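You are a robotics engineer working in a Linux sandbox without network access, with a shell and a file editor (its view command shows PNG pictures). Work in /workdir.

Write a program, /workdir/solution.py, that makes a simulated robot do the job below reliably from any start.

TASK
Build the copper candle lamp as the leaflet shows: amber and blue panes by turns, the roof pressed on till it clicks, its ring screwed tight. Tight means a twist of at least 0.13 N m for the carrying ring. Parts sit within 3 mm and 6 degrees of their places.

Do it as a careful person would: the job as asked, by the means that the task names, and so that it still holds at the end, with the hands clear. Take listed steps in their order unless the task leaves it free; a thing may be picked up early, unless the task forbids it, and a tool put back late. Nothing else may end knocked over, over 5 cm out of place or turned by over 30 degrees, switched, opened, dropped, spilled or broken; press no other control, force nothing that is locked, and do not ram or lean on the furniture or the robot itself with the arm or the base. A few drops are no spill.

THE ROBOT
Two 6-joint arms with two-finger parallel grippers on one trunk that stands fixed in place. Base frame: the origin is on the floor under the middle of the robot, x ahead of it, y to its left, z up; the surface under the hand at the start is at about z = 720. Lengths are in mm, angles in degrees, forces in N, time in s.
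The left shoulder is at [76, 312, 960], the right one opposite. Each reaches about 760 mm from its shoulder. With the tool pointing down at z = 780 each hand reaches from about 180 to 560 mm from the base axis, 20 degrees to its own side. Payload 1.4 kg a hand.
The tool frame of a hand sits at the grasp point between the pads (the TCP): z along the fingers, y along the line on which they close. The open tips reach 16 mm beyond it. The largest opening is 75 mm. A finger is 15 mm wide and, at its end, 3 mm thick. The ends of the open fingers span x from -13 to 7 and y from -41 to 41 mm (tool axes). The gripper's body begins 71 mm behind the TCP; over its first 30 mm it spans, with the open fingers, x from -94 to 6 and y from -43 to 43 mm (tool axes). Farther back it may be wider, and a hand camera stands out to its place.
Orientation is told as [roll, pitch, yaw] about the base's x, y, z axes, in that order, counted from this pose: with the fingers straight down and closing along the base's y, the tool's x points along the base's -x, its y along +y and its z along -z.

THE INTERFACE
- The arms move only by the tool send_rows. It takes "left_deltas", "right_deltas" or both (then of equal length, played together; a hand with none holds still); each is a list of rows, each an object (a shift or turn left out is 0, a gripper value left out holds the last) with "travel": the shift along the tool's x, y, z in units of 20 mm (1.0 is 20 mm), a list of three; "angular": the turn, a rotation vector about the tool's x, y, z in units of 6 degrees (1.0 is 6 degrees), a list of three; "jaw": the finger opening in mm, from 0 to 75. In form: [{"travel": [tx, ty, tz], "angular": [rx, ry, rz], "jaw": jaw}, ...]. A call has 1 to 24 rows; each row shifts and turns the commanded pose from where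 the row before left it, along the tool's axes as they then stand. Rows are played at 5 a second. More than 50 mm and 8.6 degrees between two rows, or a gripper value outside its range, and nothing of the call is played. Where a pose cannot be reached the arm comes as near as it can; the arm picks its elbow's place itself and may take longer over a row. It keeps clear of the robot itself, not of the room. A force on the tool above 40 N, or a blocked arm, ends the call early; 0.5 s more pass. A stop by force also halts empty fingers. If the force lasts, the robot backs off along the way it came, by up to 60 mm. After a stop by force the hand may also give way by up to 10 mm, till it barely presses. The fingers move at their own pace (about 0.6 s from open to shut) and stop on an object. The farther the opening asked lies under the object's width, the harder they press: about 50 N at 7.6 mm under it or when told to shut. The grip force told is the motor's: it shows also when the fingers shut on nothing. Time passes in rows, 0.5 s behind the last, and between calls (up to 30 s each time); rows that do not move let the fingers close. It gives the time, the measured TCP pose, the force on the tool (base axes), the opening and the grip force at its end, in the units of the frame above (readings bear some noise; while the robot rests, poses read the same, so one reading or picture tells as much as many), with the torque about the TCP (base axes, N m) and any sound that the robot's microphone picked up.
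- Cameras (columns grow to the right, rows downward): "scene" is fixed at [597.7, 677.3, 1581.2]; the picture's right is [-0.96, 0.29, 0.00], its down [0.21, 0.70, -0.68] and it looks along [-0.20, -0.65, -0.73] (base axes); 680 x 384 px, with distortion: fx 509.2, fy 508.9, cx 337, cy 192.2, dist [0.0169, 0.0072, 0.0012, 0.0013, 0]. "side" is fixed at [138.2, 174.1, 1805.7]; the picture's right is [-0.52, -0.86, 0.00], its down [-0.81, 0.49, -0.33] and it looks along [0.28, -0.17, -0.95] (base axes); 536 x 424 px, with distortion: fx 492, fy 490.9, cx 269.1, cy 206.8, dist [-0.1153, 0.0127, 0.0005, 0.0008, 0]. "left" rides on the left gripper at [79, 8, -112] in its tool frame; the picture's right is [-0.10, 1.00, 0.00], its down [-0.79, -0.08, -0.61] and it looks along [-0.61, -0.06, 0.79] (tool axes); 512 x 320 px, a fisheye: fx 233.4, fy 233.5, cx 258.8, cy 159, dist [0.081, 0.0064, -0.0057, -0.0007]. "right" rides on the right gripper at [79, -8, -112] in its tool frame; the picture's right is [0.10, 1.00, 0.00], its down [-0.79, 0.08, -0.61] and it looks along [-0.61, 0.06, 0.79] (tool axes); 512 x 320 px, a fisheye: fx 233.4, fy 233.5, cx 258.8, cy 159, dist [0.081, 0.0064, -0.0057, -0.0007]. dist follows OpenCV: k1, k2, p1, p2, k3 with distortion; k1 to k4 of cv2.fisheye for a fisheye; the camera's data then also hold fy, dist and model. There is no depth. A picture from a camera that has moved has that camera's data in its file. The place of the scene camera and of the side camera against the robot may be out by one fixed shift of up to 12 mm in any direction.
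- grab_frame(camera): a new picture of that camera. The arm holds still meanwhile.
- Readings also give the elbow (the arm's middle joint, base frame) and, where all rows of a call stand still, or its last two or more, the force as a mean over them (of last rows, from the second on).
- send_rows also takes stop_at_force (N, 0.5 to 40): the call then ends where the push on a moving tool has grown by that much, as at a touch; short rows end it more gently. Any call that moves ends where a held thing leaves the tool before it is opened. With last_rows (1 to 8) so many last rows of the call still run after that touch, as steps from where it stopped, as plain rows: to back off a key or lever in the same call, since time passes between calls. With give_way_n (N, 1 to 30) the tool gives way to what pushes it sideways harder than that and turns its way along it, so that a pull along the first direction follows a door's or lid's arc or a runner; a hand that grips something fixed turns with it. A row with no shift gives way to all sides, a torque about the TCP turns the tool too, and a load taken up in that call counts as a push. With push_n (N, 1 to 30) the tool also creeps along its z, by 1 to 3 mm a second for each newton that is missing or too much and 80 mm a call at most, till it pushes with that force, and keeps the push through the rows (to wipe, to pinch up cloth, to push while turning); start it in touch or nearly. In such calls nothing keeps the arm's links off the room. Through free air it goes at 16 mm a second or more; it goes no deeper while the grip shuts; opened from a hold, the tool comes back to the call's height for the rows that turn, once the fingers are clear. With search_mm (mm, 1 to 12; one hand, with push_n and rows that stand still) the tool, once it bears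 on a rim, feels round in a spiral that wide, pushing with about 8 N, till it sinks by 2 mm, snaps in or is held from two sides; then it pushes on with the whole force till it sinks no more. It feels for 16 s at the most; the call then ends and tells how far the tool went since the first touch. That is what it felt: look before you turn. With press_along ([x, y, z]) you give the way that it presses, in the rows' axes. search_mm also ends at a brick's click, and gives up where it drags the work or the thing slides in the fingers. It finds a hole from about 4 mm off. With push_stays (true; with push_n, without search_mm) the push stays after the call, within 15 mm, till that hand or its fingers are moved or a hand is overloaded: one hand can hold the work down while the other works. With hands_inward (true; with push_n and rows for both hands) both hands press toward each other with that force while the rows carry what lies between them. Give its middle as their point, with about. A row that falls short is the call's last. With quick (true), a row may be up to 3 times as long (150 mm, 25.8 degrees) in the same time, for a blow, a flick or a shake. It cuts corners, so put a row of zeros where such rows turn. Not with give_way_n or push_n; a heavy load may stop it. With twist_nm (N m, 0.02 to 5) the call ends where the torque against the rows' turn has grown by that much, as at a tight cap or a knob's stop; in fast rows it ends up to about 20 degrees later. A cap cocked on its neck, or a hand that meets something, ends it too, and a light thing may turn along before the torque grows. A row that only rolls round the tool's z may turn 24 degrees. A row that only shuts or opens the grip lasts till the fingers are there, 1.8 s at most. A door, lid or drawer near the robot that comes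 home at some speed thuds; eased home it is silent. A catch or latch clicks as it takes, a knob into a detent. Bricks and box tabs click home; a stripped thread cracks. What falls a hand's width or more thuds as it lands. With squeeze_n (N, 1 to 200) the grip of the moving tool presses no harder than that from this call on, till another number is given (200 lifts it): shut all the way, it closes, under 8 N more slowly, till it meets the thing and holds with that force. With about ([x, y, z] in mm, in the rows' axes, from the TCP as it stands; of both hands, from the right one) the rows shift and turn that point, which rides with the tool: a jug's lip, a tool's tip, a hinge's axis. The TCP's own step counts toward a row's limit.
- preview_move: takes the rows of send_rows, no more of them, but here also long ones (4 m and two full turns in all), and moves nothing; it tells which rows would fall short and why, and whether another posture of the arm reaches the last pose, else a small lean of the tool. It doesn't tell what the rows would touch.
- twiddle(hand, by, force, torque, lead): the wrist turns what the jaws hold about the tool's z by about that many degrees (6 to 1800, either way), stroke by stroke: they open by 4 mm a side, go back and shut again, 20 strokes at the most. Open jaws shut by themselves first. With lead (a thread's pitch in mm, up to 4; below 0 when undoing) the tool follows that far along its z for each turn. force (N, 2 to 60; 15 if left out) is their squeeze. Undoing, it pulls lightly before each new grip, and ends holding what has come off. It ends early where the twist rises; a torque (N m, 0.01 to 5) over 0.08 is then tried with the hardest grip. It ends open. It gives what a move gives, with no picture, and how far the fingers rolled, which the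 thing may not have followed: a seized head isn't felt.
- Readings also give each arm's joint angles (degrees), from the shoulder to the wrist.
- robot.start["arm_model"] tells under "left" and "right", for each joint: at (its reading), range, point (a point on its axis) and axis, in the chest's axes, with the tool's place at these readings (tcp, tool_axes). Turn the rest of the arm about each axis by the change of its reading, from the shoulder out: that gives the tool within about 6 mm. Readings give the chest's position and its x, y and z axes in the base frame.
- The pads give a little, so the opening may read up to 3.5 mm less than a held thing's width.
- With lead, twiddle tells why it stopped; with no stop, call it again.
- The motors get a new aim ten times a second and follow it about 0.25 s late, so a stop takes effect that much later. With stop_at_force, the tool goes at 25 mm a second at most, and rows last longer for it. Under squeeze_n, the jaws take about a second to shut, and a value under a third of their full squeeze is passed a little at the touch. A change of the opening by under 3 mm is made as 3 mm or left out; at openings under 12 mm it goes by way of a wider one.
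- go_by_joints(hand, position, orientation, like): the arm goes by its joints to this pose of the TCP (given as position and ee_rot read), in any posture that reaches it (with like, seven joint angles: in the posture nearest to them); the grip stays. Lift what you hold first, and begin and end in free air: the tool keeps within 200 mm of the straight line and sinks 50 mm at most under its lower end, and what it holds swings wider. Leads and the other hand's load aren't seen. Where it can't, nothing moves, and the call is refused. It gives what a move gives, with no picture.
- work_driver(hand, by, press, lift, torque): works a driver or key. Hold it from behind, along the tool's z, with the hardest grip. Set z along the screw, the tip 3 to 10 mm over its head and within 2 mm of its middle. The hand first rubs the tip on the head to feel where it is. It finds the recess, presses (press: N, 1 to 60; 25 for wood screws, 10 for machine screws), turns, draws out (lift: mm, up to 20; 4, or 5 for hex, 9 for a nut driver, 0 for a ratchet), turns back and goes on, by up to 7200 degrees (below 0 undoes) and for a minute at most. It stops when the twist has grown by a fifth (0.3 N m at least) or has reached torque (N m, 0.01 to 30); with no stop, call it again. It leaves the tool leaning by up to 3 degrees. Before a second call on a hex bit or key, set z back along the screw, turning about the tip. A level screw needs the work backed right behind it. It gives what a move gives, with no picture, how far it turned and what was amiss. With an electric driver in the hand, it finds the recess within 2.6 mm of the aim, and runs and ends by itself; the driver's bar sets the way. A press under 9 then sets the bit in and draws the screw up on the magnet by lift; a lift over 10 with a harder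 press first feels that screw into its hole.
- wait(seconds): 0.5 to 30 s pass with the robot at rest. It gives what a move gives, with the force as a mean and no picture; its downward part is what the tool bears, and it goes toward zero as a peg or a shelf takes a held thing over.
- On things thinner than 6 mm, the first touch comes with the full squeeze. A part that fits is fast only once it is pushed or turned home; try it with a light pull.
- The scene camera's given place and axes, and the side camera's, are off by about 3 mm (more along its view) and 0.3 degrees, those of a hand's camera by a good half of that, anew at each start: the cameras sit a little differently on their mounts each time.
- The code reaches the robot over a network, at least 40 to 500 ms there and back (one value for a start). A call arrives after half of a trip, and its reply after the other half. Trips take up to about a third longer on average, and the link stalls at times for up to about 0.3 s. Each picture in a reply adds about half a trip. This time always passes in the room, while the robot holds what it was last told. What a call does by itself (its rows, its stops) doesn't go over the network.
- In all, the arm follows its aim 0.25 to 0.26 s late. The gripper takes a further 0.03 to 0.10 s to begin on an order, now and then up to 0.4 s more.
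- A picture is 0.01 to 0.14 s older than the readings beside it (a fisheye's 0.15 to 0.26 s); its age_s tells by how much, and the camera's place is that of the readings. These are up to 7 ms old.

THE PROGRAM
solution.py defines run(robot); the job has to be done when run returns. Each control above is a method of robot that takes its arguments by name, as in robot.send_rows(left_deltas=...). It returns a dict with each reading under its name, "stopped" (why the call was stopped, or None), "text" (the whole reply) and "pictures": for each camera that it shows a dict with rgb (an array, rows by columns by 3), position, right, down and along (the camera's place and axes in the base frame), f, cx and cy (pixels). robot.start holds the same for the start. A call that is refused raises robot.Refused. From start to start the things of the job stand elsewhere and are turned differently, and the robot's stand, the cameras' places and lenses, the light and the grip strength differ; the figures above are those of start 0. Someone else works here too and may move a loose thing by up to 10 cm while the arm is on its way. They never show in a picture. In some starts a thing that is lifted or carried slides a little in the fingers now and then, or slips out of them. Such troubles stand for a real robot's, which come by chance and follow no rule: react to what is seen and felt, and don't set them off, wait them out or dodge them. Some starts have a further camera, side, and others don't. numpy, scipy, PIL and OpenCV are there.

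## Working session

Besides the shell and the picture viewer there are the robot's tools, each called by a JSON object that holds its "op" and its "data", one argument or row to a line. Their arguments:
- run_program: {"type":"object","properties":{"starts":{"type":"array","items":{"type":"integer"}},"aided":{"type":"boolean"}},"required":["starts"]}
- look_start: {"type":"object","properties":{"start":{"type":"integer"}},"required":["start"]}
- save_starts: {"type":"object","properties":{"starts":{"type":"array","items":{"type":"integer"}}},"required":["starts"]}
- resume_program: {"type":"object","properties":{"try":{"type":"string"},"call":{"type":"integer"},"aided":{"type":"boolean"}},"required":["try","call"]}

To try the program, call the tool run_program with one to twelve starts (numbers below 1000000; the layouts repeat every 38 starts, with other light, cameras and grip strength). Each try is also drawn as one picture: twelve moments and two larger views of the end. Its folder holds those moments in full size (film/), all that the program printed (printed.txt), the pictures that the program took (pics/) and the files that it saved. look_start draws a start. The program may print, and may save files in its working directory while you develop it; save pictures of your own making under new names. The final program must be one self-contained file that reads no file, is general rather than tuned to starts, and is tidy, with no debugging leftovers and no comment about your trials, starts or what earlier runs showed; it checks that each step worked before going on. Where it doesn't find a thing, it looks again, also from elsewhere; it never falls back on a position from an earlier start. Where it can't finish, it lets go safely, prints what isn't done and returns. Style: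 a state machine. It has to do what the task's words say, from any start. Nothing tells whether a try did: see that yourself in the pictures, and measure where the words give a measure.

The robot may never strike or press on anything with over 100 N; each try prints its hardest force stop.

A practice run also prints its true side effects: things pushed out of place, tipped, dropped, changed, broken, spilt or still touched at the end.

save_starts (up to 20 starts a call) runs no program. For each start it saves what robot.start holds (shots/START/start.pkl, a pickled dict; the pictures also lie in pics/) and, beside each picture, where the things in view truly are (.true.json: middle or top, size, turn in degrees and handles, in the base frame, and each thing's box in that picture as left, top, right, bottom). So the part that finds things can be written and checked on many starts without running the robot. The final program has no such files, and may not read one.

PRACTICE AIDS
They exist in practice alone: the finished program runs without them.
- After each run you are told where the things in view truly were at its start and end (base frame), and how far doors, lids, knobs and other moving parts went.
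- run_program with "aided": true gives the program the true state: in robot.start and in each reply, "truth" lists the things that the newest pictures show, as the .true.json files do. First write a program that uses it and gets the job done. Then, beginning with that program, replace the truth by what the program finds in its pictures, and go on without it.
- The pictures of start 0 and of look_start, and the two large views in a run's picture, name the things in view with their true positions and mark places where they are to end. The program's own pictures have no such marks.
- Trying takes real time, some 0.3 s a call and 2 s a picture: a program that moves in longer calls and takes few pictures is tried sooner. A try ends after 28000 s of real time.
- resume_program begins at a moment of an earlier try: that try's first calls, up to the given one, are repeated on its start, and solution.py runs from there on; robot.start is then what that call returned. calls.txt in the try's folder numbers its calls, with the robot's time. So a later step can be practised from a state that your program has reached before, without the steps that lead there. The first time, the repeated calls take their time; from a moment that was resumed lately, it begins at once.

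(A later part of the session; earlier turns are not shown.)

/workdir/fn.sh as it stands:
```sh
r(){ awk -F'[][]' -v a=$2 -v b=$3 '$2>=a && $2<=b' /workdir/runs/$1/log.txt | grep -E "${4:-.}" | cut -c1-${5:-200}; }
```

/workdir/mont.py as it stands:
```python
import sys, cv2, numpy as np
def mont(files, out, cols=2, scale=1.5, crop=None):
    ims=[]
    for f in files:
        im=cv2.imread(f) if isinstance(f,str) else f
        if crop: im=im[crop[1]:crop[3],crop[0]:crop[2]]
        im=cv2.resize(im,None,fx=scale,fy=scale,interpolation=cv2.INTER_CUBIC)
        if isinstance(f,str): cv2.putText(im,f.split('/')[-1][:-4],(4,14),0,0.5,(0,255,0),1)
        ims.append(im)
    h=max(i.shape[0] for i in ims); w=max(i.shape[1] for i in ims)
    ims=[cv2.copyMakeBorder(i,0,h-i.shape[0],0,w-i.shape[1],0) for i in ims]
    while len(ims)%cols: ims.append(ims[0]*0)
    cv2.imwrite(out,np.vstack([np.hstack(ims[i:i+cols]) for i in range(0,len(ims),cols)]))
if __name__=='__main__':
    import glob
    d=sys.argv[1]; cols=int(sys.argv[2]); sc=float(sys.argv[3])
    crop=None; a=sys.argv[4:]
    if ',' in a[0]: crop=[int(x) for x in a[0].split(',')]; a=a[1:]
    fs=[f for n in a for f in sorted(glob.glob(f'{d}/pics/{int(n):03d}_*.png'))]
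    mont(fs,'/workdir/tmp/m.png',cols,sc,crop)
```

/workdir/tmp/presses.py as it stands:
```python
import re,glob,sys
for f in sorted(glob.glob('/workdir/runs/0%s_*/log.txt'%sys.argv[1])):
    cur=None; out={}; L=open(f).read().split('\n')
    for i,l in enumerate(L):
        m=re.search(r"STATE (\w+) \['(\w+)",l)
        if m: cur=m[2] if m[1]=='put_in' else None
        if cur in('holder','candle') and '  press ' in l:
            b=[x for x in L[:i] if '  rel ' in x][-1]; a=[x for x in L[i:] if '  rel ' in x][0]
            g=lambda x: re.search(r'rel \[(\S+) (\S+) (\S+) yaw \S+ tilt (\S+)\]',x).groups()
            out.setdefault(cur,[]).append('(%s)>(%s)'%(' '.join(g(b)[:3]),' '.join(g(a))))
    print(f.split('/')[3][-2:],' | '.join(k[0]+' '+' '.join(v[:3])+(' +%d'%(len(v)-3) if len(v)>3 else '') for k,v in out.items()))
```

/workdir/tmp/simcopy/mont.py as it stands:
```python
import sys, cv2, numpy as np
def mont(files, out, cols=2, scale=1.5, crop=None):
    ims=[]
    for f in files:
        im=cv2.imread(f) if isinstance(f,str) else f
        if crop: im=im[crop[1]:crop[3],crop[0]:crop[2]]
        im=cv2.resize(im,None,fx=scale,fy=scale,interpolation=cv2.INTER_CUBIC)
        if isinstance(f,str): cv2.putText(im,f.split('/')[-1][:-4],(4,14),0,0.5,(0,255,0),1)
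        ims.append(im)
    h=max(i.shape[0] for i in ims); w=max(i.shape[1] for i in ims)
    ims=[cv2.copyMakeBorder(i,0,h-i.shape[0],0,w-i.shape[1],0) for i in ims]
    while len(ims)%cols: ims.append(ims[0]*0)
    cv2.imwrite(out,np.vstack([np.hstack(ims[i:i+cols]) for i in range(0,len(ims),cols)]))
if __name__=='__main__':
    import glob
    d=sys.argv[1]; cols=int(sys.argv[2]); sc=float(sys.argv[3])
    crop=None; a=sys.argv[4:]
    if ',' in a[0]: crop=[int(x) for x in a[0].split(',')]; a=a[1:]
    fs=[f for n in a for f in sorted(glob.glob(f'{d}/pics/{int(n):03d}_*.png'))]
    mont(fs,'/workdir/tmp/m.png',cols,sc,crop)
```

```bash
cd /workdir; cat src/h_job.py; cat dev_full.py; . ./fn.sh; r 044_start76 60 260 'rel|press|STATE|push' 220
```

```text
# ---------------------------------------------------------------- the job

ORDER = ("holder", "candle", *RACK_SLOTS, "roof", "ring")
MOST_SETBACKS, MOST_MOVES, MOST_STROKES = 6, 3, 40


class Job:
    """The state machine: each state is a method that returns the next one."""

    def __init__(self, robot):
        self.robot, self.reply, self.sounds = robot, robot.start, set()
        self.calibration, self.room = Calibration(robot.start), Room()
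        self.things = self.room.things
        self.arms = {side: Arm(self, side) for side in SHOULDER}
        self.scout, self.planner = Scout(self), Planner(self)
        self.worker = Worker(self)
        self.left, self.plan, self.trouble = list(ORDER), Plan(), None
        self.surveyed = self.snug = self.tight = False
        self.setbacks = self.moves = self.strokes = 0

    def run(self):
        state = self.survey
        while state:
            try:
                state = state()
            except (Trouble, self.robot.Refused) as trouble:
                print("Setback:", trouble)
                self.trouble = trouble
                self.setbacks += 1
                for arm in self.arms.values():
                    arm.mishaps += [] if arm.parked else [arm.aim]
                state = self.report if state == self.withdraw else self.recover if self.setbacks <= MOST_SETBACKS else self.withdraw

    @property
    def holding(self):
        return next((arm for arm in self.arms.values() if arm.held), None)

    def survey(self):
        self.scout.survey()
        self.surveyed = True
        return self.choose

    def choose(self):
        """Plans the next part, and first makes things handier if that is needed."""
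        if not self.left:
            return self.screw
        if self.left[0] == "roof" and self.things["frame"].shape is ROOFED_FRAME:
            return self.press_roof
        self.plan = self.planner.part(self.left)
        if self.plan.rating < HANDY and self.moves < MOST_MOVES:
            plan = self.planner.sliding(self.left)
            plan = best_of([plan, self.planner.moving(self.left)]) if plan.rating < HANDY / 2 else plan
            if plan.rating > 1.5 * self.plan.rating + 0.02:
                self.plan = plan
                return self.slide_frame if plan.name == "frame" else self.move_part
        if self.plan.arm is None:
            raise Trouble(f"no hand can put the {self.left[0]} in")
        return self.pick

    def slide_frame(self):
        self.worker.slide_frame(self.plan.arm, self.plan.grip, self.plan.spot)
        self.moves += 1
        return self.choose

    def move_part(self):
        self.worker.pick(self.plan.arm, self.plan.name, self.plan.grip)
        self.worker.set_down(self.plan.arm, self.plan.spot)
        self.moves += 1
        return self.choose

    def pick(self):
        self.worker.pick(self.plan.arm, self.plan.name, self.plan.grip)
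        return self.hand_over if self.plan.meeting else self.put_in

    def hand_over(self):
        self.worker.hand_over(self.plan.arm, *self.plan.meeting)
        return self.put_in

    def put_in(self):
        arm, worker = self.holding, self.worker
        fit = {HOLDER: worker.fit_inside, CANDLE: worker.fit_inside, ROOF: worker.fit_roof, RING: worker.fit_ring}
        self.sounds.clear()
        fit.get(arm.held.shape, worker.fit_pane)(arm, worker.carry(arm, self.plan.seats))
        return self.press_roof if self.left[0] == "roof" else self.next_part

    def press_roof(self):
        self.plan = self.planner.pressing()
        self.worker.press_roof(self.plan.arm, self.plan.grip)
        return self.next_part

    def next_part(self):
        self.left.remove(self.plan.name)
        self.note_progress()
        return self.choose

    def note_progress(self):
        self.setbacks = self.moves = 0
        for arm in self.arms.values():
            arm.mishaps.clear()

    def screw(self):
        self.strokes += 1
        if self.strokes > MOST_STROKES:
            return self.withdraw
        arm, handling, grip, angle = self.planner.stroke(self.snug)
        self.worker.grip_ring(arm, handling, grip)
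        self.snug, self.tight = self.worker.turn_ring(arm, handling, angle)
        self.note_progress()
        return self.withdraw if self.tight else self.screw

    def recover(self):
        """Gets the hands clear, finds again what has gone astray, and takes the work up where it stands."""
        self.reply = self.robot.wait(seconds=1)
        for arm in self.arms.values():
            arm.check_hold()
        for arm in self.arms.values():
            self.worker.back_off(arm)
        if not self.surveyed:
            return self.survey
        if isinstance(self.trouble, Lost):
            self.room.missing.add(self.trouble.name)
        for name in sorted(self.room.missing):
            self.scout.search(name)
            self.room.missing.remove(name)
        mounted = {name for name, thing in self.things.items() if thing.parent is self.things["frame"]}
        if self.left and self.plan.name in mounted & set(self.left):
            return self.next_part
        self.left = self.left or ([] if "ring" in mounted else ["ring"])
        arm = self.holding
        if arm and self.plan.seats and not isinstance(self.trouble, Awkward) and self.worker.inspect(arm):
            return self.hand_over if self.plan.meeting and arm is self.plan.arm else self.put_in
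        if arm:
            self.scout.search(self.worker.put_aside(arm))
        return self.choose

    def withdraw(self):
        """Lets go safely and takes the hands clear."""
        for arm in self.arms.values():
            self.worker.back_off(arm)
            if arm.held:
                self.worker.put_aside(arm)
            arm.park()
        return self.report

    def report(self):
        undone = [f"the {name} is not put in" for name in self.left] + ([] if self.tight else ["the ring is not screwed tight"])
        print("Not done: " + "; ".join(undone) if undone else "The lamp is built.")


def run(robot):
    Job(robot).run()
import sys; sys.path.insert(0,'/workdir')
from proxy import *
def run(robot): guarded(robot,lambda p: Job(p).run())
[61]   rel [0.1 -0.8 136.2 yaw -44.7 tilt 0.2] F [-2.5, -1.3, -1.5] lag [-0.  -0.2  1.7] true 
[63]   rel [-1.0 -0.6 43.2 yaw -44.6 tilt 0.2] F [-0.6, -0.5, 0.4] lag [ 0.2 -0.9  2.7] true 
[65]   rel [-1.4 -0.5 26.2 yaw -44.7 tilt 0.3] F [-0.6, 0.4, 0.9] lag [-0.3 -1.1  2.3] true 
[67]   rel [-1.8 -0.9 24.0 yaw -44.8 tilt 0.4] F [1.0, 1.3, -0.8] lag [-0.6 -1.9  0.5] true 
[69]   rel [-0.2 -0.4 25.4 yaw -44.6 tilt 0.0] F [0.7, 0.1, -0.7] lag [-0.3 -1.3  0.8] true 
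[70]   press (6,) {'rows': 10} [-5.0, -2.7, 7.0] None []
[71]   rel [0.2 -0.4 13.2 yaw -44.7 tilt 0.1] F [-5.0, -2.7, 7.0] lag [0. 0. 0.] true 
[73] STATE choose ['candle'] holder right 0.49 meet=False spot=None t=120
[73] STATE pick ['candle'] candle right 0.79 meet=False spot=None t=120
[83] STATE put_in ['candle'] candle right 0.79 meet=False spot=None t=133
[85]   rel [1.0 -1.8 136.6 yaw -75.7 tilt 0.5] F [-6.5, -3.6, -1.6] lag [1.1 0.3 2.9] true 
[87]   rel [-1.7 -0.2 133.4 yaw -75.4 tilt 0.4] F [3.7, 1.3, 0.5] lag [-0.2 -0.8  1.4] true 
[89]   rel [-0.1 0.6 81.9 yaw -75.4 tilt 0.2] F [-0.7, 0.9, 0.1] lag [-0.3 -0.3  2.9] true 
[91]   rel [-0.6 1.1 67.0 yaw -75.4 tilt 0.1] F [1.1, -0.1, 0.9] lag [-0.2  0.2  3.3] true 
[92]   press (6,) {'rows': 10} [-3.3, -2.0, 5.6] None []
[93]   rel [-1.1 1.0 51.8 yaw -75.4 tilt 0.1] F [-3.3, -2.0, 5.6] lag [0. 0. 0.] true 
[96]   rel [-1.4 0.4 77.8 yaw -75.4 tilt 0.1] F [4.3, 2.3, -0.6] lag [-0.2 -0.1  0.9] true 
[98]   rel [-2.6 1.1 66.4 yaw -75.3 tilt 0.2] F [2.2, 1.4, 0.3] lag [-0.7 -0.6  2.8] true 
[100]   rel [0.9 1.0 67.7 yaw -75.3 tilt 0.6] F [-3.2, -2.4, -0.9] lag [1.  0.7 3.8] true 
[102]   rel [-1.8 1.3 66.2 yaw -75.4 tilt 0.1] F [2.1, 1.1, 0.4] lag [0.1 0.3 2.7] true 
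[103]   press (6,) {'rows': 10} [1.3, 0.6, 7.1] None []
[104]   rel [-3.2 1.3 52.0 yaw -75.5 tilt 0.2] F [1.3, 0.6, 7.1] lag [0. 0. 0.] true 
[107]   rel [0.8 0.3 78.4 yaw -75.4 tilt 0.0] F [-1.1, -0.3, -1.5] lag [-1.   0.1  1.1] true 
[109]   rel [0.5 0.8 67.2 yaw -75.5 tilt 0.0] F [-0.5, 0.6, 0.1] lag [-1.1  0.4  3.7] true 
[111]   rel [1.6 -0.9 66.9 yaw -75.6 tilt 0.2] F [-4.2, -1.9, -0.5] lag [0.  0.8 3. ] true 
[112]   press (6,) {'rows': 10} [2.8, 1.9, 6.9] None []
[113]   rel [1.2 -1.4 50.9 yaw -75.6 tilt 0.2] F [2.8, 1.9, 6.9] lag [0. 0. 0.] true 
[116]   rel [-0.9 0.7 77.6 yaw -75.5 tilt 0.2] F [0.1, 0.2, -1.3] lag [-0.2 -0.2  0.8] true 
[118]   rel [0.1 1.2 68.7 yaw -75.4 tilt 0.2] F [0.3, -0.1, 0.3] lag [0.5 0.5 4.2] true 
[120]   rel [-1.6 0.9 67.1 yaw -75.4 tilt 0.2] F [-1.0, -0.5, -0.3] lag [-0.2 -0.   2.8] true 
[121]   press (6,) {'rows': 10, 'search_mm': 3} [-2.5, -2.7, 6.6] None ['the right tool went since the first touch: [0.3, 0.7, -0.2]']
[122]   rel [0.4 -0.1 51.4 yaw -76.4 tilt 1.3] F [-2.5, -2.7, 6.6] lag [0. 0. 0.] true 
[123] STATE recover ['candle'] candle right 0.79 meet=False spot=None t=193
[139] STATE choose ['candle'] candle right 0.79 meet=False spot=None t=221
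[139] STATE pick ['candle'] candle right 0.79 meet=False spot=None t=221
[149] STATE put_in ['candle'] candle right 0.79 meet=False spot=None t=233
[151]   rel [1.6 2.6 136.4 yaw 25.4 tilt 0.7] F [-4.4, -2.2, -1.3] lag [0.9 0.8 2.9] true 
[153]   rel [-0.2 0.4 135.3 yaw 25.1 tilt 0.4] F [-6.8, -2.8, -0.9] lag [0.3 0.8 2.6] true 
[155]   rel [-0.1 0.7 83.0 yaw 25.1 tilt 0.2] F [-0.4, 0.3, 0.8] lag [-0.2  0.3  3.8] true 
[157]   rel [-1.9 -1.0 63.4 yaw 25.0 tilt 0.5] F [2.5, 2.4, -0.7] lag [-0.7 -0.4  0.7] true 
[159]   rel [1.4 0.4 65.5 yaw 25.3 tilt 0.3] F [-1.8, -1.9, -0.4] lag [0.4 0.8 1.5] true 
[161]   rel [-2.3 0.5 63.2 yaw 25.3 tilt 0.3] F [3.2, 3.0, -0.4] lag [-1.3 -0.1 -0.1] true 
[163]   rel [1.0 0.3 66.4 yaw 25.4 tilt 0.3] F [2.1, 1.5, 0.2] lag [-0.5  1.   1.4] true 
[165]   rel [0.3 0.0 66.5 yaw 25.3 tilt 0.3] F [1.6, 2.6, -0.6] lag [-0.8  1.3  1.5] true 
[166]   press (6,) {'rows': 10} [1.8, 1.2, 7.7] None []
[167]   rel [0.3 -0.2 53.2 yaw 25.2 tilt 0.4] F [1.8, 1.2, 7.7] lag [0. 0. 0.] true 
[170]   rel [-0.5 0.0 77.1 yaw 25.2 tilt 0.2] F [1.4, 1.8, -1.5] lag [0.1 0.6 0.2] true 
[172]   rel [-1.4 -0.6 67.9 yaw 25.3 tilt 0.4] F [-0.7, -0.7, 0.5] lag [-0.1  0.   4.1] true 
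[173]   press (6,) {'rows': 10} [-0.6, -0.3, 6.7] None []
[174]   rel [-2.4 -0.6 53.3 yaw 25.2 tilt 0.4] F [-0.6, -0.3, 6.7] lag [0. 0. 0.] true 
[177]   rel [0.8 -0.1 80.1 yaw 25.3 tilt 0.2] F [-2.1, -2.9, 0.0] lag [0.4 0.3 2.6] true 
[179]   rel [1.3 0.1 65.9 yaw 25.2 tilt 0.2] F [0.6, -0.4, -0.5] lag [ 0.5 -0.6  3. ] true 
[180]   press (6,) {'rows': 10} [2.2, 2.2, 6.9] None []
[181]   rel [0.9 0.5 52.8 yaw 25.2 tilt 0.4] F [2.2, 2.2, 6.9] lag [0. 0. 0.] true 
[184]   rel [-1.4 0.4 79.4 yaw 25.1 tilt 0.1] F [3.7, 2.7, -0.6] lag [-0.6  0.   1.5] true 
[186]   rel [-0.5 0.1 69.4 yaw 25.1 tilt 0.4] F [0.0, 0.9, 1.2] lag [-0.7  0.4  5.3] true 
[187]   press (6,) {'rows': 10, 'search_mm': 3} [-3.1, -1.1, 6.3] None ['the right tool went since the first touch: [0.4, 0.8, -0.6]']
[188]   rel [0.8 0.1 52.7 yaw 24.7 tilt 2.1] F [-3.1, -1.1, 6.3] lag [0. 0. 0.] true 
[189] STATE recover ['candle'] candle right 0.79 meet=False spot=None t=293
[205] STATE choose ['candle'] candle right 0.79 meet=False spot=None t=321
[205] STATE pick ['candle'] candle left 0.76 meet=False spot=None t=321
[217] STATE put_in ['candle'] candle left 0.76 meet=False spot=None t=342
[219]   rel [4.2 1.5 133.7 yaw -24.3 tilt 0.6] F [3.3, -2.7, 0.2] lag [ 1.5 -0.1  0.3] true 
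[221]   rel [0.2 -0.3 134.6 yaw -24.9 tilt 0.6] F [3.4, -2.3, -0.2] lag [ 1.8 -0.3  0.3] true 
[223]   rel [2.3 -0.6 85.4 yaw -24.8 tilt 0.2] F [-0.5, -0.2, 0.4] lag [1.6 0.5 4.9] true 
[225]   rel [2.5 0.1 67.4 yaw -24.9 tilt 0.2] F [-0.4, 1.4, 0.5] lag [1.6 0.6 4.2] true 
[227]   rel [1.2 -0.0 67.4 yaw -24.8 tilt 0.2] F [-0.8, 1.8, 0.0] lag [2.  0.4 4.3] true 
[229]   rel [-0.4 2.0 64.0 yaw -24.8 tilt 0.3] F [2.2, -1.5, 0.4] lag [1.2 1.4 1.8] true 
[231]   rel [-0.0 0.5 64.3 yaw -24.9 tilt 0.1] F [0.9, -1.5, -0.5] lag [1.  1.4 1.5] true 
[232]   press (6,) {'rows': 10} [1.2, -1.5, 10.4] None []
[233]   rel [-0.5 -1.4 42.1 yaw -25.0 tilt 0.1] F [1.2, -1.5, 10.4] lag [0. 0. 0.] true 
[235] STATE choose ['amber pane 1'] candle left 0.76 meet=False spot=None t=363
[235] STATE slide_frame ['amber pane 1'] frame right 0.40 meet=False spot=[372.0 56.0 720.0 yaw 52.0 tilt 0.0] t=363
[252] STATE choose ['amber pane 1'] frame right 0.40 meet=False spot=[372.0 56.0 720.0 yaw 52.0 tilt 0.0] t=392
[252] STATE pick ['amber pane 1'] amber pane 3 left 0.40 meet=False spot=None t=392
```

```bash
cd /workdir; cat pic.py | head -30; python3 pic.py 044_start76 2 1.6 91 93 122 233 2>&1 | tail -3; . ./fn.sh; r 044_start77 70 200 'rel|press|STATE|push' 220; python3 tmp/presses.py 44
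```

```text
"""pic.py RUN cols scale [x0,y0,x1,y1] calls... -> tmp/m.png (raw pictures by call number)"""
import sys,pickle,glob,cv2,numpy as np
from mont import mont
run=sorted(glob.glob('/workdir/runs/'+sys.argv[1]+'*'))[0]; a=sys.argv[4:]; crop=None
if ',' in a[0]: crop=[int(x) for x in a[0].split(',')]; a=a[1:]
log=pickle.load(open(run+'/log.pkl','rb')); first=0
try: first=int(open(run+'/first.txt').read())
except Exception: pass
ims=[]
for n in a:
    n=str(next(i for i in range(int(n),int(n)+99) if log[i-first][0]=='grab_frame')); name,k,o=log[int(n)-first]; im=o['pictures'][k['camera']]['rgb'][...,::-1].copy()
    if crop: im=im[crop[1]:crop[3],crop[0]:crop[2]].copy()
    cv2.putText(im,n,(2,10),0,.35,(0,255,0),1); ims.append(im)
mont(ims,'/workdir/tmp/m.png',int(sys.argv[2]),float(sys.argv[3]))
[70]   rel [-1.4 -0.3 24.8 yaw -30.1 tilt 0.2] F [-0.4, -0.9, -1.6] lag [ 0.4 -2.4 -0.6] true 
[72]   rel [0.5 0.6 26.6 yaw -30.0 tilt 0.3] F [3.2, 2.1, -2.2] lag [ 0.8 -1.2  0.7] true 
[73]   press (6,) {'rows': 10} [-1.6, -1.0, 7.9] None []
[74]   rel [1.6 -0.3 12.7 yaw -30.1 tilt 0.8] F [-1.6, -1.0, 7.9] lag [0. 0. 0.] true 
[76] STATE choose ['candle'] holder right 0.49 meet=False spot=None t=128
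[76] STATE pick ['candle'] candle left 0.80 meet=False spot=None t=128
[87] STATE put_in ['candle'] candle left 0.80 meet=False spot=None t=145
[89]   rel [-1.3 0.2 135.8 yaw -70.1 tilt 0.5] F [-3.9, 3.2, -1.0] lag [ 0.3 -1.3  1.8] true 
[91]   rel [-0.5 -0.7 135.0 yaw -70.0 tilt 0.3] F [-2.9, 1.9, -1.3] lag [ 0.6 -1.7  1.7] true 
[93]   rel [-0.8 1.0 80.3 yaw -70.1 tilt 0.7] F [1.9, -2.2, 1.6] lag [-1.3 -0.8  1.1] true 
[95]   rel [-0.7 1.5 63.8 yaw -70.0 tilt 0.5] F [1.8, -1.1, 0.2] lag [-1.5 -0.4  0.9] true 
[97]   rel [-0.9 0.9 62.4 yaw -70.1 tilt 0.4] F [1.0, -1.0, -0.2] lag [-1.6 -0.6 -0.9] true 
[99]   rel [0.8 0.2 63.4 yaw -70.1 tilt 0.2] F [3.6, -1.9, -0.3] lag [-1.5 -0.2 -1.6] true 
[100]   press (6,) {'rows': 10} [2.0, -1.6, 7.6] None []
[101]   rel [1.1 -0.7 53.3 yaw -70.0 tilt 0.7] F [2.0, -1.6, 7.6] lag [0. 0. 0.] true 
[104]   rel [0.6 -0.9 80.4 yaw -70.0 tilt 0.2] F [1.2, -0.2, 0.0] lag [ 1.2 -0.5  3.3] true 
[106]   rel [-0.2 4.6 77.5 yaw -70.1 tilt 0.6] F [4.1, -2.7, -0.1] lag [-1.   1.2  0.7] true 
[108]   rel [0.3 0.1 81.2 yaw -70.0 tilt 0.1] F [-0.9, 1.8, -0.7] lag [ 0.9 -0.1  1.9] true 
[110]   rel [-0.1 2.7 67.7 yaw -70.0 tilt 0.2] F [-2.6, 1.1, -1.3] lag [-0.6  0.7  3.8] true 
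[111]   press (6,) {'rows': 10} [1.8, -1.9, 8.7] None []
[112]   rel [0.4 1.8 53.5 yaw -70.1 tilt 0.2] F [1.8, -1.9, 8.7] lag [0. 0. 0.] true 
[115]   rel [0.5 -2.4 80.5 yaw -70.1 tilt 0.3] F [-3.1, 3.1, -0.1] lag [ 1.2 -0.8  3.2] true 
[117]   rel [0.3 -0.4 67.1 yaw -70.1 tilt 0.2] F [-0.1, 0.4, 1.5] lag [-0.5  0.2  4. ] true 
[118]   press (6,) {'rows': 10} [-0.3, 0.4, 6.7] None []
[119]   rel [0.5 -0.5 53.3 yaw -70.0 tilt 0.2] F [-0.3, 0.4, 6.7] lag [0. 0. 0.] true 
[122]   rel [-0.0 0.9 76.5 yaw -70.1 tilt 0.4] F [3.7, -2.6, -0.1] lag [-0.4  0.3  0.3] true 
[124]   rel [-0.2 1.3 66.8 yaw -70.1 tilt 0.1] F [1.3, -0.8, 0.2] lag [-0.7  0.4  3.1] true 
[125]   press (6,) {'rows': 10, 'search_mm': 3} [-1.4, 0.1, 7.3] None ['the left tool went since the first touch: [0.6, -0.7, -0.6]']
[126]   rel [-0.1 -1.9 53.0 yaw -69.5 tilt 2.7] F [-1.4, 0.1, 7.3] lag [0. 0. 0.] true 
[127] STATE recover ['candle'] candle left 0.80 meet=False spot=None t=206
[143] STATE choose ['candle'] candle left 0.80 meet=False spot=None t=237
[143] STATE pick ['candle'] candle left 0.77 meet=False spot=None t=237
[153] STATE put_in ['candle'] candle left 0.77 meet=False spot=None t=250
[155]   rel [-4.6 -1.2 135.4 yaw -35.6 tilt 0.2] F [-3.6, 3.4, -1.0] lag [ 0.3 -1.6  2.4] true 
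[157]   rel [0.3 0.2 135.0 yaw -35.2 tilt 0.1] F [-2.0, 2.5, -0.5] lag [ 0.3 -1.3  2.3] true 
[159]   rel [0.2 -0.3 81.7 yaw -35.2 tilt 0.5] F [-1.2, 2.1, 0.8] lag [ 0.6 -0.2  2.7] true 
[161]   rel [0.2 0.2 66.3 yaw -35.1 tilt 0.3] F [0.1, 0.6, 0.4] lag [-0.1 -0.2  3.3] true 
[162]   press (6,) {'rows': 10} [-1.0, -0.2, 6.9] None []
[163]   rel [-0.4 0.2 43.4 yaw -35.5 tilt 0.3] F [-1.0, -0.2, 6.9] lag [0. 0. 0.] true 
[165] STATE choose ['amber pane 1'] candle left 0.77 meet=False spot=None t=268
[165] STATE pick ['amber pane 1'] amber pane 2 left 0.25 meet=False spot=None t=268
[175] STATE put_in ['amber pane 1'] amber pane 2 left 0.25 meet=False spot=None t=282
[177]   rel [-50.5 31.4 130.0 yaw 149.2 tilt 0.9] F [1.2, -3.2, -0.3] lag [-1.9  0.6  0.1] true 
[179]   rel [-46.8 29.2 128.6 yaw 149.7 tilt 0.5] F [0.0, 0.7, -0.1] lag [-3.1  0.8  2. ] true 
[181]   rel [-45.0 27.2 128.6 yaw 150.2 tilt 0.1] F [-1.6, 2.6, -2.2] lag [-2.1  1.4  1.9] true 
[183]   rel [-45.7 25.2 128.6 yaw 150.2 tilt 0.3] F [0.3, -0.3, 0.8] lag [-1.2  0.6  2.1] true 
[185]   rel [-47.0 25.2 128.7 yaw 150.2 tilt 0.2] F [-2.8, 3.5, -1.0] lag [-0.9 -0.2  2.3] true 
[187]   rel [-47.0 27.6 126.7 yaw 150.2 tilt 0.3] F [1.8, -2.1, 0.3] lag [-1.7 -0.1  0.5] true 
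[189]   rel [-45.9 27.8 126.8 yaw 150.3 tilt 0.0] F [0.5, -1.5, 0.3] lag [-1.8  0.8  0.5] true 
[191]   rel [-43.7 26.7 120.2 yaw 149.9 tilt 0.5] F [0.1, 0.2, 6.2] lag [-0.7  1.6  5.6] true 
[193]   rel [-43.2 25.9 146.8 yaw 149.7 tilt 0.6] F [-2.9, 3.1, -2.2] lag [0.1 0.9 2.1] true 
[195]   rel [-45.9 29.2 123.2 yaw 150.1 tilt 0.4] F [1.2, -1.0, 0.7] lag [-1.   1.8  1. ] true 
[197]   rel [-46.7 25.7 125.5 yaw 150.2 tilt 0.2] F [0.6, -0.7, 0.8] lag [-0.4  1.1  2. ] true 
[199]   rel [-46.8 25.5 125.5 yaw 150.3 tilt 0.2] F [0.9, -0.4, 0.8] lag [-0.2  0.6  1.9] true 
76 h (-0.2 -0.4 25.4)>(0.2 -0.4 13.2 0.1) | c (-0.6 1.1 67.0)>(-1.1 1.0 51.8 0.1) (-1.8 1.3 66.2)>(-3.2 1.3 52.0 0.2) (1.6 -0.9 66.9)>(1.2 -1.4 50.9 0.2) +6
77 h (0.5 0.6 26.6)>(1.6 -0.3 12.7 0.8) | c (0.8 0.2 63.4)>(1.1 -0.7 53.3 0.7) (-0.1 2.7 67.7)>(0.4 1.8 53.5 0.2) (0.3 -0.4 67.1)>(0.5 -0.5 53.3 0.2) +2
78 h (0.7 -0.1 27.6)>(0.4 -0.8 12.6 0.6) | c (-0.2 0.4 64.6)>(0.3 -0.3 41.7 0.1)
79 h (0.3 1.1 23.6)>(0.1 -1.3 13.1 0.1) | c (-0.6 -0.3 65.0)>(-0.5 -0.4 42.2 0.3)
80 h (-0.3 0.4 25.7)>(-0.2 -0.5 12.9 0.5) | c (-0.8 -0.6 66.7)>(-0.4 -0.2 42.3 0.1)
81 h (0.7 0.2 27.5)>(0.5 0.1 12.9 0.1) | c (1.6 0.8 67.5)>(0.0 0.8 42.1 0.4)
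82 h (0.2 -0.0 25.5)>(0.9 -0.0 12.9 0.2) | c (0.4 -0.5 65.5)>(-0.7 -0.1 42.5 0.1)
83 h (-0.1 -0.3 26.9)>(0.6 -0.4 13.2 0.2) | c (-0.1 -0.2 64.8)>(0.3 -0.4 42.8 0.7)
84 h (-0.3 0.0 26.4)>(-0.5 -0.5 12.6 0.5) | c (0.3 0.7 63.8)>(-0.2 -0.1 43.3 0.5)
85 h (0.6 -0.5 27.7)>(1.0 -0.0 13.1 0.2) | c (-0.3 0.7 66.7)>(1.0 0.2 42.0 0.4)
86 h (-0.7 -0.6 27.1)>(0.0 -0.1 12.9 0.2) | c (-0.8 0.4 63.3)>(0.7 0.4 41.9 0.1)
87 h (0.5 0.1 28.7)>(1.0 0.4 13.2 0.1) | c (0.1 -0.6 65.5)>(0.9 -0.7 42.5 0.2)
```

View /workdir/tmp/m.png

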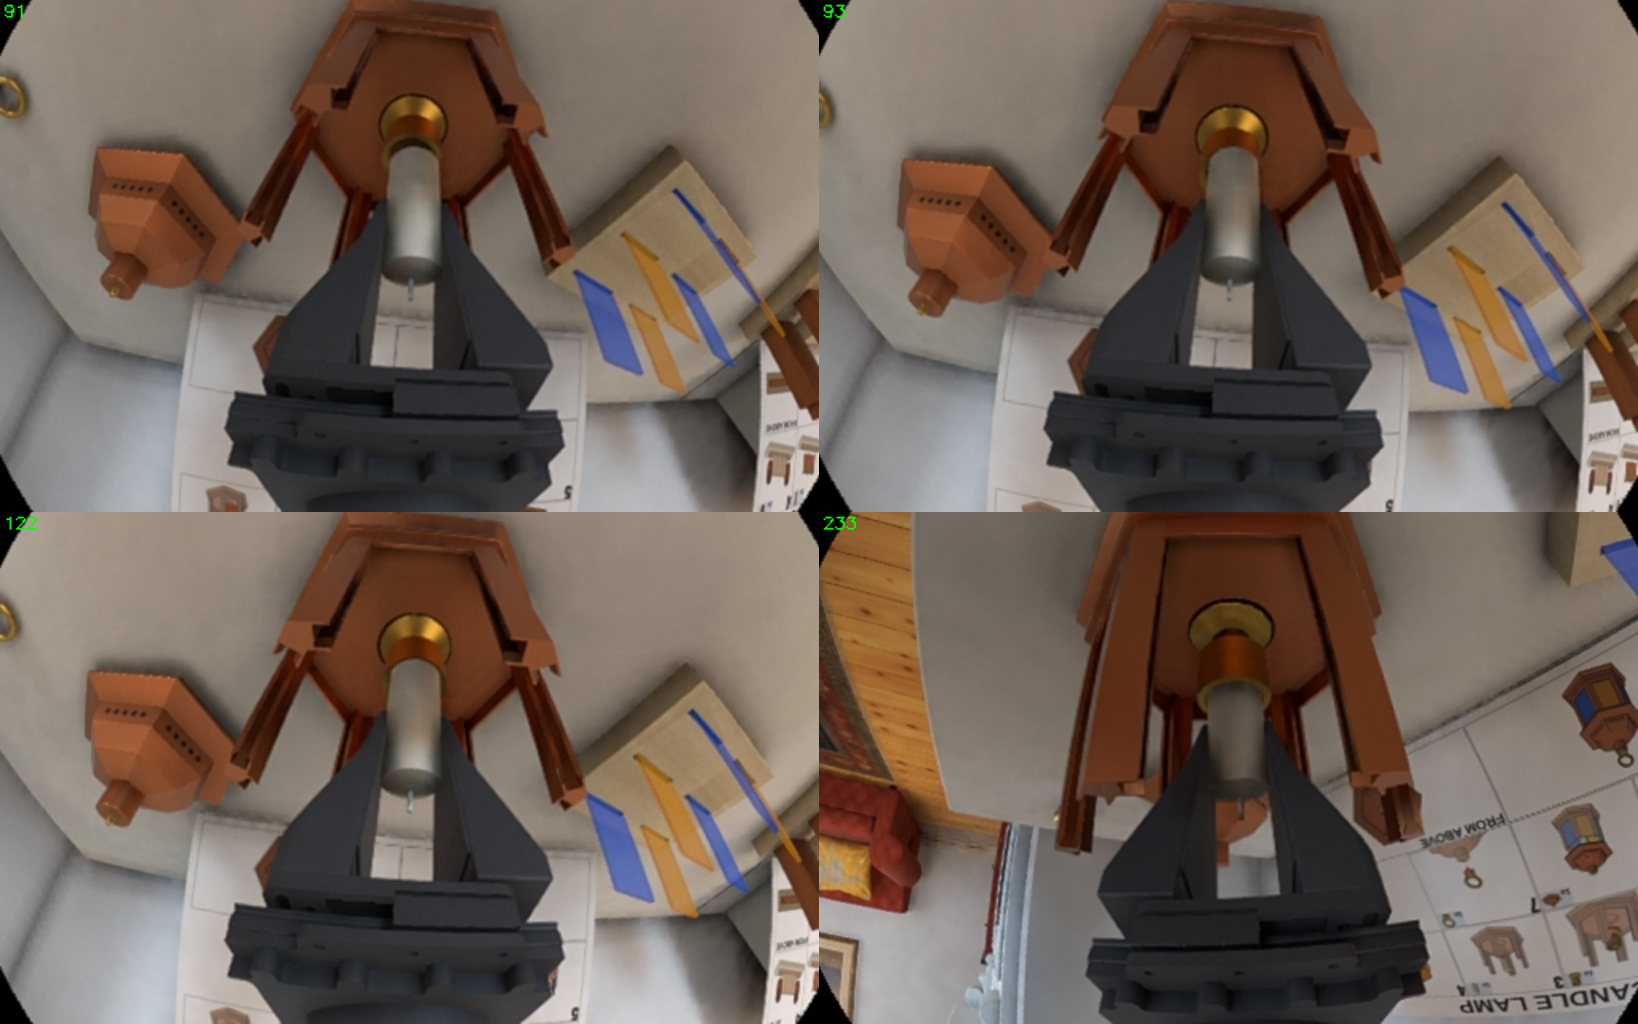

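```bash
cd /workdir; cat src/e_scout.py; . ./fn.sh; r 044_start76 73 93 . 240
```

```text
# ---------------------------------------------------------------- finding the things

SURVEY_POSES = ((250, 200, -15, 0), (330, 140, 15, 15), (340, 170, -40, 15), (280, 30, -70, 5), (370, 40, -10, 20))
TABLE_CORNERS = np.array([(190.0, -490.0), (730.0, 420.0)])
JUST_GRIPPED = (0.5, 0.5, 0.5, 1.5, 2, 1.5)
FROM_OTHER_HAND = (1.5, 1.5, 1.5, 4, 4, 4)
UNMOVED = (0.05,) * 6
SIDEWAYS = (0.05, 0.05, 0.05, 0.05, 1.5, 0.05)
LEVEL = (0.05, 0.05, 0.05, 2, 2, 0.05)
SLIPPED = (0.6, 3, 0.6, 0.8, 0.3, 1)
IN_RACK = (1, 1.5, 3, 4, 4, 1.2)
ASKEW = (1.5, 1.5, 1.5, 3, 3, 3)
ON_STUD = (0.3, 0.3, 6, 1, 1, 2)
SURE = 0.3


class Scout:
    """Finds the things on the table and keeps the room's record of them up to date."""

    def __init__(self, job):
        self.job, self.calibration, self.room, self.things = job, job.calibration, job.room, job.room.things
        self.detours = itertools.cycle(((0, 0, 0), (35, 30, 15), (-15, -35, -20)))

    def others(self, name):
        return [thing for other, thing in self.things.items() if other != name]

    def survey_views(self):
        """Views of the whole table, from other places each time."""
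        views, detour = [], (*next(self.detours), 0)
        for arm in self.job.arms.values():
            arm.other.park()
            sign, free_space = np.sign(SHOULDER[arm.side][1]), arm.gauge(load=arm.held)
            for x, y, yaw, lean in np.add(SURVEY_POSES, detour):
                tool = tool_pose((x, y * sign, 1000), yaw * sign, lean)
                if arm.margin(tool) > 0 and free_space(arm.joints_for(tool)).min() > 10:
                    arm.travel(tool)
                    views.append(arm.look())
        return views

    def close_view(self, target, earlier, arms, distance=220):
        """A view of a point, as unlike the earlier ones as can be; None if no arm gets one."""
        def novelty(choice):
            arm, tool = choice
            return min([gap(tool, view.tool)[1] for view in earlier if view.side == arm.side],
                       default=90 - gap(tool, arm.pose)[1] / 2) - gap(tool, arm.pose)[0] / 50

        for asides, far in itertools.product(((0,), (-0.5, 0.5)), (distance, distance + 60, distance + 130)):
            choices = [(arm, tool) for arm in arms for tool in arm.viewpoints(target, far, asides=asides)]
            if choices:
                choices.sort(key=novelty, reverse=True)
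                arm = choices[0][0]
                arm.other.park()
                arm.travel(*[tool for each, tool in choices if each is arm][:4])
                return arm.look()
        return None

    @staticmethod
    def whole_frame(view, near, span):
        """The frame's pose from one view alone, if nearly all of it shows."""
        guesses = propose(colour_field([view], copper), FRAME, FRAME.rests, near[:2] - span, near[:2] + span, 6, 3)
        sightings = [Sighting(view, FRAME, guess, FREE, (10, 7, 5, 3, 2, 2)) for _, guess in guesses]
        sightings = [each for each in sightings if each.match > 0.6 and each.shown > 0.55 and tilt(each.pose) < 12]
        return max(sightings, key=lambda each: each.match * each.shown, default=None)

    def learn_from(self, view):
        sighting = self.whole_frame(view, self.calibration.frame()[:3, 3], 130)
        if sighting and gap(sighting.pose, self.calibration.frame())[0] > 25 and view.side in self.calibration.known:
            self.calibration.loosen_frame(50, sighting.pose)
        return bool(sighting) and self.calibration.learn(view, sighting)

    def calibrate(self, views):
        """Calibrates both arms on the frame; returns the further views taken for that."""
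        first = [self.whole_frame(view, np.array([450.0, 0.0]), 250) for view in views]
        best = max(filter(None, first), key=lambda each: each.match * each.shown, default=None)
        if not best:
            raise Trouble("the frame is nowhere to be seen")
        self.calibration.loosen_frame(50, best.pose)
        for view in sorted(views, key=lambda view: view is not best.view):
            self.learn_from(view)
        close = []
        for arm in reversed(self.job.arms.values()):
            arm.other.park()
            for _ in range(5):
                view = self.close_view(apply(self.calibration.frame(), FRAME.centre), close, [arm], 270)
                if view:
                    close.append(view)
                    self.learn_from(view)
        if len(self.calibration.known) < 2:
            raise Trouble("an arm could not be calibrated")
        self.room.add("frame", Thing(FRAME, self.calibration.frame()))
        return close

    def guesses(self, name, shape, field, corners, others):
        """Scores, poses and spreads that are worth trying for a thing."""
        distances = solids_gauge([(thing.pose, thing.shape.solids) for thing in others])
        clear = -100 if name == "rack" else min(np.ptp(shape.hull, axis=0)[:2]) / 2 - 4
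        found = [(*each, ON_TABLE) for rest in shape.rests
                 for each in propose(field, shape, [rest], *corners, 4, 4, lambda spots: distances(spots + 5 * UP) > clear)]
        if name in RACK_SLOTS:
            found += [(1.0, self.things["rack"].pose @ slot, IN_RACK) for slot in self.free_slots(name)]
            found += [(*propose_askew(field, shape, *corners), ASKEW)]
        return found

    def candidates(self, views, name, shape, corners):
        """Scores and sightings of a thing's likely poses, the best first."""
        others = [thing for thing in self.others(name) if thing.parent is not self.things.get(name, False)]
        hiding = [thing for thing in others if name != "rack" and not (name in RACK_SLOTS and thing.shape is RACK)]
        views, found = [view.without(hiding) for view in views], []
        field = colour_field(views, shape.colour, self.room.front if name in RACK_SLOTS else 0)
        for score, guess, spread in self.guesses(name, shape, field, corners, others):
            nearest = sorted(views, key=lambda view: gap(view.camera, guess)[0])
            sightings = (Sighting(view, shape, guess, spread) for view in nearest)
            sightings = list(itertools.islice((each for each in sightings if each.shown > 0.4), 4))
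            if sightings:
                best = max(sightings, key=lambda each: each.match * each.shown)
                found.append((score * np.mean([each.match for each in sightings]), best))
        return sorted(found, key=lambda each: -each[0])

    def find(self, name, views, corners):
        """Finds a thing in the views, adding close ones while in doubt; returns its pose or None."""
        shape = self.things[name].shape if name in self.things else SHAPES[name]
        if name == "rack":
            shape = filled_rack_shape([slot for pane, slot in RACK_SLOTS.items()
                                       if "blue" in pane and (pane not in self.things or self.in_rack(pane))])
        close = []
        for _ in range(4):
            found = self.candidates(views + close, name, shape, corners)
            score, best = found[0] if found else (0, None)
            target = apply(best.pose, shape.centre) if best else np.r_[corners.mean(0), TABLE]
            rivals = [other for other, each in found if np.linalg.norm(apply(each.pose, shape.centre) - target) > 8
                      or abs(each.pose[:3, 2] @ best.pose[:3, 2]) < 0.9]
            if score > SURE and best.match > 0.5 and max(rivals, default=0) < 0.8 * score:
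                return best.pose
            close += filter(None, [self.close_view(target, close, self.job.arms.values())])
        return best.pose if best and best.match > 0.5 else None

    def in_rack(self, name):
        return self.things[name].parent is self.things["rack"]

    def free_slots(self, name):
        """The rack's slots in which no other pane stands."""
        taken = [thing.place for thing in self.others(name) if thing.parent is self.things["rack"]]
        return [slot for slot in RACK_SLOTS.values() if all(gap(slot, place)[0] > 20 for place in taken)]

    def table_front(self, views):
        """Where the grey table top begins."""
        xs = np.arange(150.0, 480.0, 3.0)
        floor = lattice(xs, np.arange(-220, 300, 8), (TABLE,)).reshape(len(xs), -1, 3)
        greys = seen = 0
        for view in views:
            view = view.without(self.things.values())
            pixels = view.pixels(apply(inverse(view.camera), floor))
            shown = sample(view.unhidden, pixels, cv2.BORDER_CONSTANT)
            greys = greys + (shown * (hue_saturation_value(sample(view.image, pixels))[1] < 0.2)).sum(1)
            seen = seen + shown.sum(1)
        rise = np.convolve(greys / (seen + 1), np.r_[np.ones(5), -np.ones(5)], "valid")
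        nearest = min(thing.centre[0] for thing in self.things.values())
        return min(xs[5 + rise.argmax()], nearest) if rise.max() > 1.2 else nearest

    def survey(self):
        views = self.survey_views()
        views += self.calibrate(views)
        for name in ("roof", "rack", "holder", "ring", "candle"):
            where = self.find(name, views, TABLE_CORNERS)
            if where is None:
                raise Trouble(f"the {name} is nowhere to be seen")
            self.room.add(name, Thing(SHAPES[name], where))
            if name == "rack":
                self.things.update({pane: Thing(SHAPES[pane], slot, self.things[name]) for pane, slot in RACK_SLOTS.items()})
        self.room.front, self.room.top = self.table_front(views), TABLE

    def search(self, name):
        """Looks for a thing round its last place, then on the whole table."""
        thing = self.things[name]
        if thing.parent is self.things["frame"] and self.mounted(name):
            return
        if self.in_rack(name):
            before = thing.pose
            self.search("rack")
            if gap(before, thing.pose)[0] > 8:
                return
        where = self.find(name, list(self.views_round(name, self.job.arms.values(), 280)), thing.centre[:2] + [[-130], [130]])
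        if where is None:
            where = self.find(name, self.survey_views(), TABLE_CORNERS)
        if where is None:
            raise Trouble(f"the {name} is nowhere to be seen")
        if name == "frame":
            where = where @ turn(z=60 * round((bearing(thing.pose[:3, 0]) - bearing(where[:3, 0])) / 60))
        thing.place, thing.parent = where, None
        for slot in self.free_slots(name) if name in RACK_SLOTS else ():
            if gap(self.things["rack"].pose @ slot, where)[0] < 6 and tilt(where) < 10:
                thing.place, thing.parent = slot, self.things["rack"]
        if name == "candle" and thing.lying:
            self.find_wick(thing)

    def find_wick(self, candle):
        """Turns the record of a lying candle end for end if the wick's thin line shows at its foot."""
        lines = np.zeros(2)
        for view in self.views_round("candle", self.job.arms.values(), 180, 4):
            self.sight(view, "candle", again=True)
            for k, end in enumerate((STANDING, CANDLE_FLIP)):
                wick = apply(inverse(view.camera) @ candle.pose @ end, np.outer(CANDLE_HEIGHT + np.arange(1.5, 5), UP))
                across = np.outer(np.arange(-4, 4.1, 0.5), unit(np.cross(wick[0], wick[-1])))
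                profile = sample(view.image, view.pixels(wick[:, None] + across)).mean((0, 2))
                lines[k] += np.abs(2 * profile[3:-3] - profile[:-6] - profile[6:]).max()
        if lines[1] > lines[0]:
            candle.pose = candle.pose @ CANDLE_FLIP

    def views_round(self, name, arms, distance, count=3):
        """Takes close views of a thing from several sides, one by one."""
        views = []
        while len(views) < count and (view := self.close_view(self.things[name].centre, views, arms, distance)):
            views.append(view)
            yield view

    def mounted(self, name):
        """Looks whether the ring or a pane sits on the lamp after all."""
        return any(self.sight_ring(view) if name == "ring" else self.sight(view, "frame") and self.shows_seated(view, self.things[name])
                   for view in self.views_round(name, self.job.arms.values(), 200))

    def look_over(self, arm, name):
        """Has an arm's own camera sight a thing that may be hidden from it as the hand closes in."""
        for view in self.views_round(name, [arm], 200, 4):
            if self.sight(view, name, again=True).shown > 0.6:
                return

    def hiding(self, view, name):
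        """The things that may stand between the camera and a thing, or share its colour."""
        thing, eye = self.things[name], view.camera[:3, 3]
        depth = np.linalg.norm(thing.centre - eye)
        found = [other for other in self.others(name) if other is not thing.parent and not (thing.askew and other.shape is RACK)
                 and (np.linalg.norm(other.centre - eye) < depth or other.shape.colour is thing.shape.colour)]
        return found + [arm.held for arm in self.job.arms.values() if arm.held]

    def sight(self, view, name, turned=0, again=False):
        """Brings the record of a thing up to date from a view; it may have been turned clockwise.

        A thing that is looked at again keeps its record if too little of it shows.
        """
        thing, view = self.things[name], view.without(self.hiding(view, name))
        spread = IN_RACK if thing.parent else ASKEW if thing.askew else ON_TABLE
        guess = settled(thing.shape, thing.pose) if spread is ON_TABLE else thing.pose
        sighting = max((Sighting(view, thing.shape, guess @ turn(z=-yaw), spread, (9, 6, 4, 3, 2, 2))
                        for yaw in np.arange(0, turned + 1, 11)), key=lambda each: each.match)
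        if sighting.match > 0.45 and sighting.support > 14:
            thing.pose = sighting.pose
        elif not (again and (sighting.match > 0.2 or sighting.shown < 0.2)):
            raise Lost(name)
        return sighting

    @staticmethod
    def shows_seated(view, pane):
        """Whether a pane's top edge shows where it stands once the pane is home."""
        points = lattice((0,), np.linspace(-18, 18, 19), PANE_HEIGHT + np.arange(-4.5, 7.6, 0.5))
        pixels = view.pixels(apply(inverse(view.camera) @ pane.pose, points)).reshape(19, -1, 2)
        tint = pane.shape.edge_colour(np.log(sample(view.image, pixels) + 0.05) / 3) * 1.8
        return np.median(tint[:, :-6] - tint[:, 6:], axis=0).max() > 0.15

    def sight_ring(self, view, turned=0):
        """Brings the record of the ring on its stud up to date; tells whether it is there."""
        place = self.ring_on_stud(view, self.things["ring"].pose, turned)
        if place is not None:
            self.things["ring"].place = place
        return place is not None

    def ring_on_stud(self, view, guess, turned=0):
        """Sights the lamp; returns the ring's place on it, or None if it isn't there."""
        lamp = self.sight(view, "frame", turned).pose
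        guess = inverse(lamp) @ guess
        for yaws in ((0,), range(0, 180, 15)):
            guesses = [lamp @ shift(z=guess[2, 3]) @ turn(z=bearing(guess[:3, 0]) + yaw) for yaw in yaws]
            best = max((Sighting(view, RING, each, ON_STUD, (5, 4, 3, 2, 2)) for each in guesses), key=lambda each: each.support)
            if best.match > 0.5:
                place = inverse(lamp) @ best.pose
                return shift(z=place[2, 3]) @ turn(z=bearing(place[:3, 0]))
        return None

    def sight_cup(self, view):
        """Refines the lamp's place by the rim of the holder's cup, if that shows."""
        frame, holder = self.things["frame"], self.things["holder"]
        rim = Sighting(view.without(self.hiding(view, "holder")), CUP_RIM, holder.pose, LEVEL, (5, 4, 3, 2, 2))
        if rim.match > 0.65 and rim.shown > 0.4:
            frame.pose = shift(*(rim.pose - holder.pose)[:3, 3]) @ frame.pose

    @staticmethod
    def sight_across(view, arm):
        """Fits only where the held part shows across the fingers, so that it counts as the same camera sees the lamp."""
        arm.held.pose = Sighting(view, arm.held.shape, arm.held.pose, SIDEWAYS, (4, 3, 2, 2), arm.pose).pose

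    def sight_held(self, view, arm, spread=UNMOVED):
        """Brings the record of how a part sits in the hand up to date; it may have slid or swung between the pads."""
        held, pads = arm.held, arm.pose @ shift(*PAD)
        view = view.without([thing for thing in self.things.values() if thing.shape.colour is held.shape.colour is copper])
        sighting = kept = Sighting(view, held.shape, held.pose, spread, (4, 3, 2, 2), pads)

        def slid(downs, swings, needed):
            guesses = [shift(z=-down) @ turn_about(pads[:3, 3], swing * pads[:3, 1]) @ held.pose for down in downs for swing in swings]
            best = max((Sighting(view, held.shape, guess, np.maximum(spread, SLIPPED), (8, 5, 3, 2, 2), pads) for guess in guesses),
                       key=lambda each: each.support)
            return best if best.match > max(sighting.match + 0.15, needed) else sighting

        if sighting.match < 0.85:
            sighting = slid((-5, 0, 3, 6), range(-14, 15, 7), 0.55)
        if sighting.match < 0.6:
            sighting = slid(range(-24, 25, 6), range(-42, 43, 7), 0.75)
        if sighting is not kept or spread is not UNMOVED:
            held.pose = sighting.pose
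        return sighting


[73] STATE choose ['candle'] holder right 0.49 meet=False spot=None t=120
[73] STATE pick ['candle'] candle right 0.79 meet=False spot=None t=120
[74]   jaws right 42 -> 41.8 N 0.1
[76]   see candle 0.51/0.99 [368.6 103.8 721.2 yaw 2.2 tilt 0.1] 
[78]   see candle 0.73/1.00 [365.6 104.0 722.0 yaw -1.7 tilt 0.1] 
[80]   see candle 0.78/0.78 [365.7 104.1 722.2 yaw -0.8 tilt 0.1] 
[81]   jaws right 0 -> 21.1 N 28.8
[83]   see held candle 0.74/0.48 ('grip', array([ 1.1,  0.8, 23.3]), 'tilt 11.2') 
[83] STATE put_in ['candle'] candle right 0.79 meet=False spot=None t=133
[85]   see frame 0.91/0.73 [458.1 -49.6 719.7 yaw 35.3 tilt 0.2] 
[85]   rel [1.0 -1.8 136.6 yaw -75.7 tilt 0.5] F [-6.5, -3.6, -1.6] lag [1.1 0.3 2.9] true 
[87]   see frame 0.93/0.72 [458.7 -50.2 720.2 yaw 35.1 tilt 0.2] 
[87]   rel [-1.7 -0.2 133.4 yaw -75.4 tilt 0.4] F [3.7, 1.3, 0.5] lag [-0.2 -0.8  1.4] true 
[89]   see frame 0.94/0.62 [459.1 -50.8 720.3 yaw 35.1 tilt 0.3] 
[89]   rel [-0.1 0.6 81.9 yaw -75.4 tilt 0.2] F [-0.7, 0.9, 0.1] lag [-0.3 -0.3  2.9] true 
[91]   see frame 0.93/0.60 [459.3 -50.8 719.6 yaw 35.1 tilt 0.2] 
[91]   rel [-0.6 1.1 67.0 yaw -75.4 tilt 0.1] F [1.1, -0.1, 0.9] lag [-0.2  0.2  3.3] true 
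[92]   press (6,) {'rows': 10} [-3.3, -2.0, 5.6] None []
[93]   see frame 0.91/0.60 [459.0 -50.8 718.6 yaw 35.1 tilt 0.2] 
[93]   rel [-1.1 1.0 51.8 yaw -75.4 tilt 0.1] F [-3.3, -2.0, 5.6] lag [0. 0. 0.] true 
```

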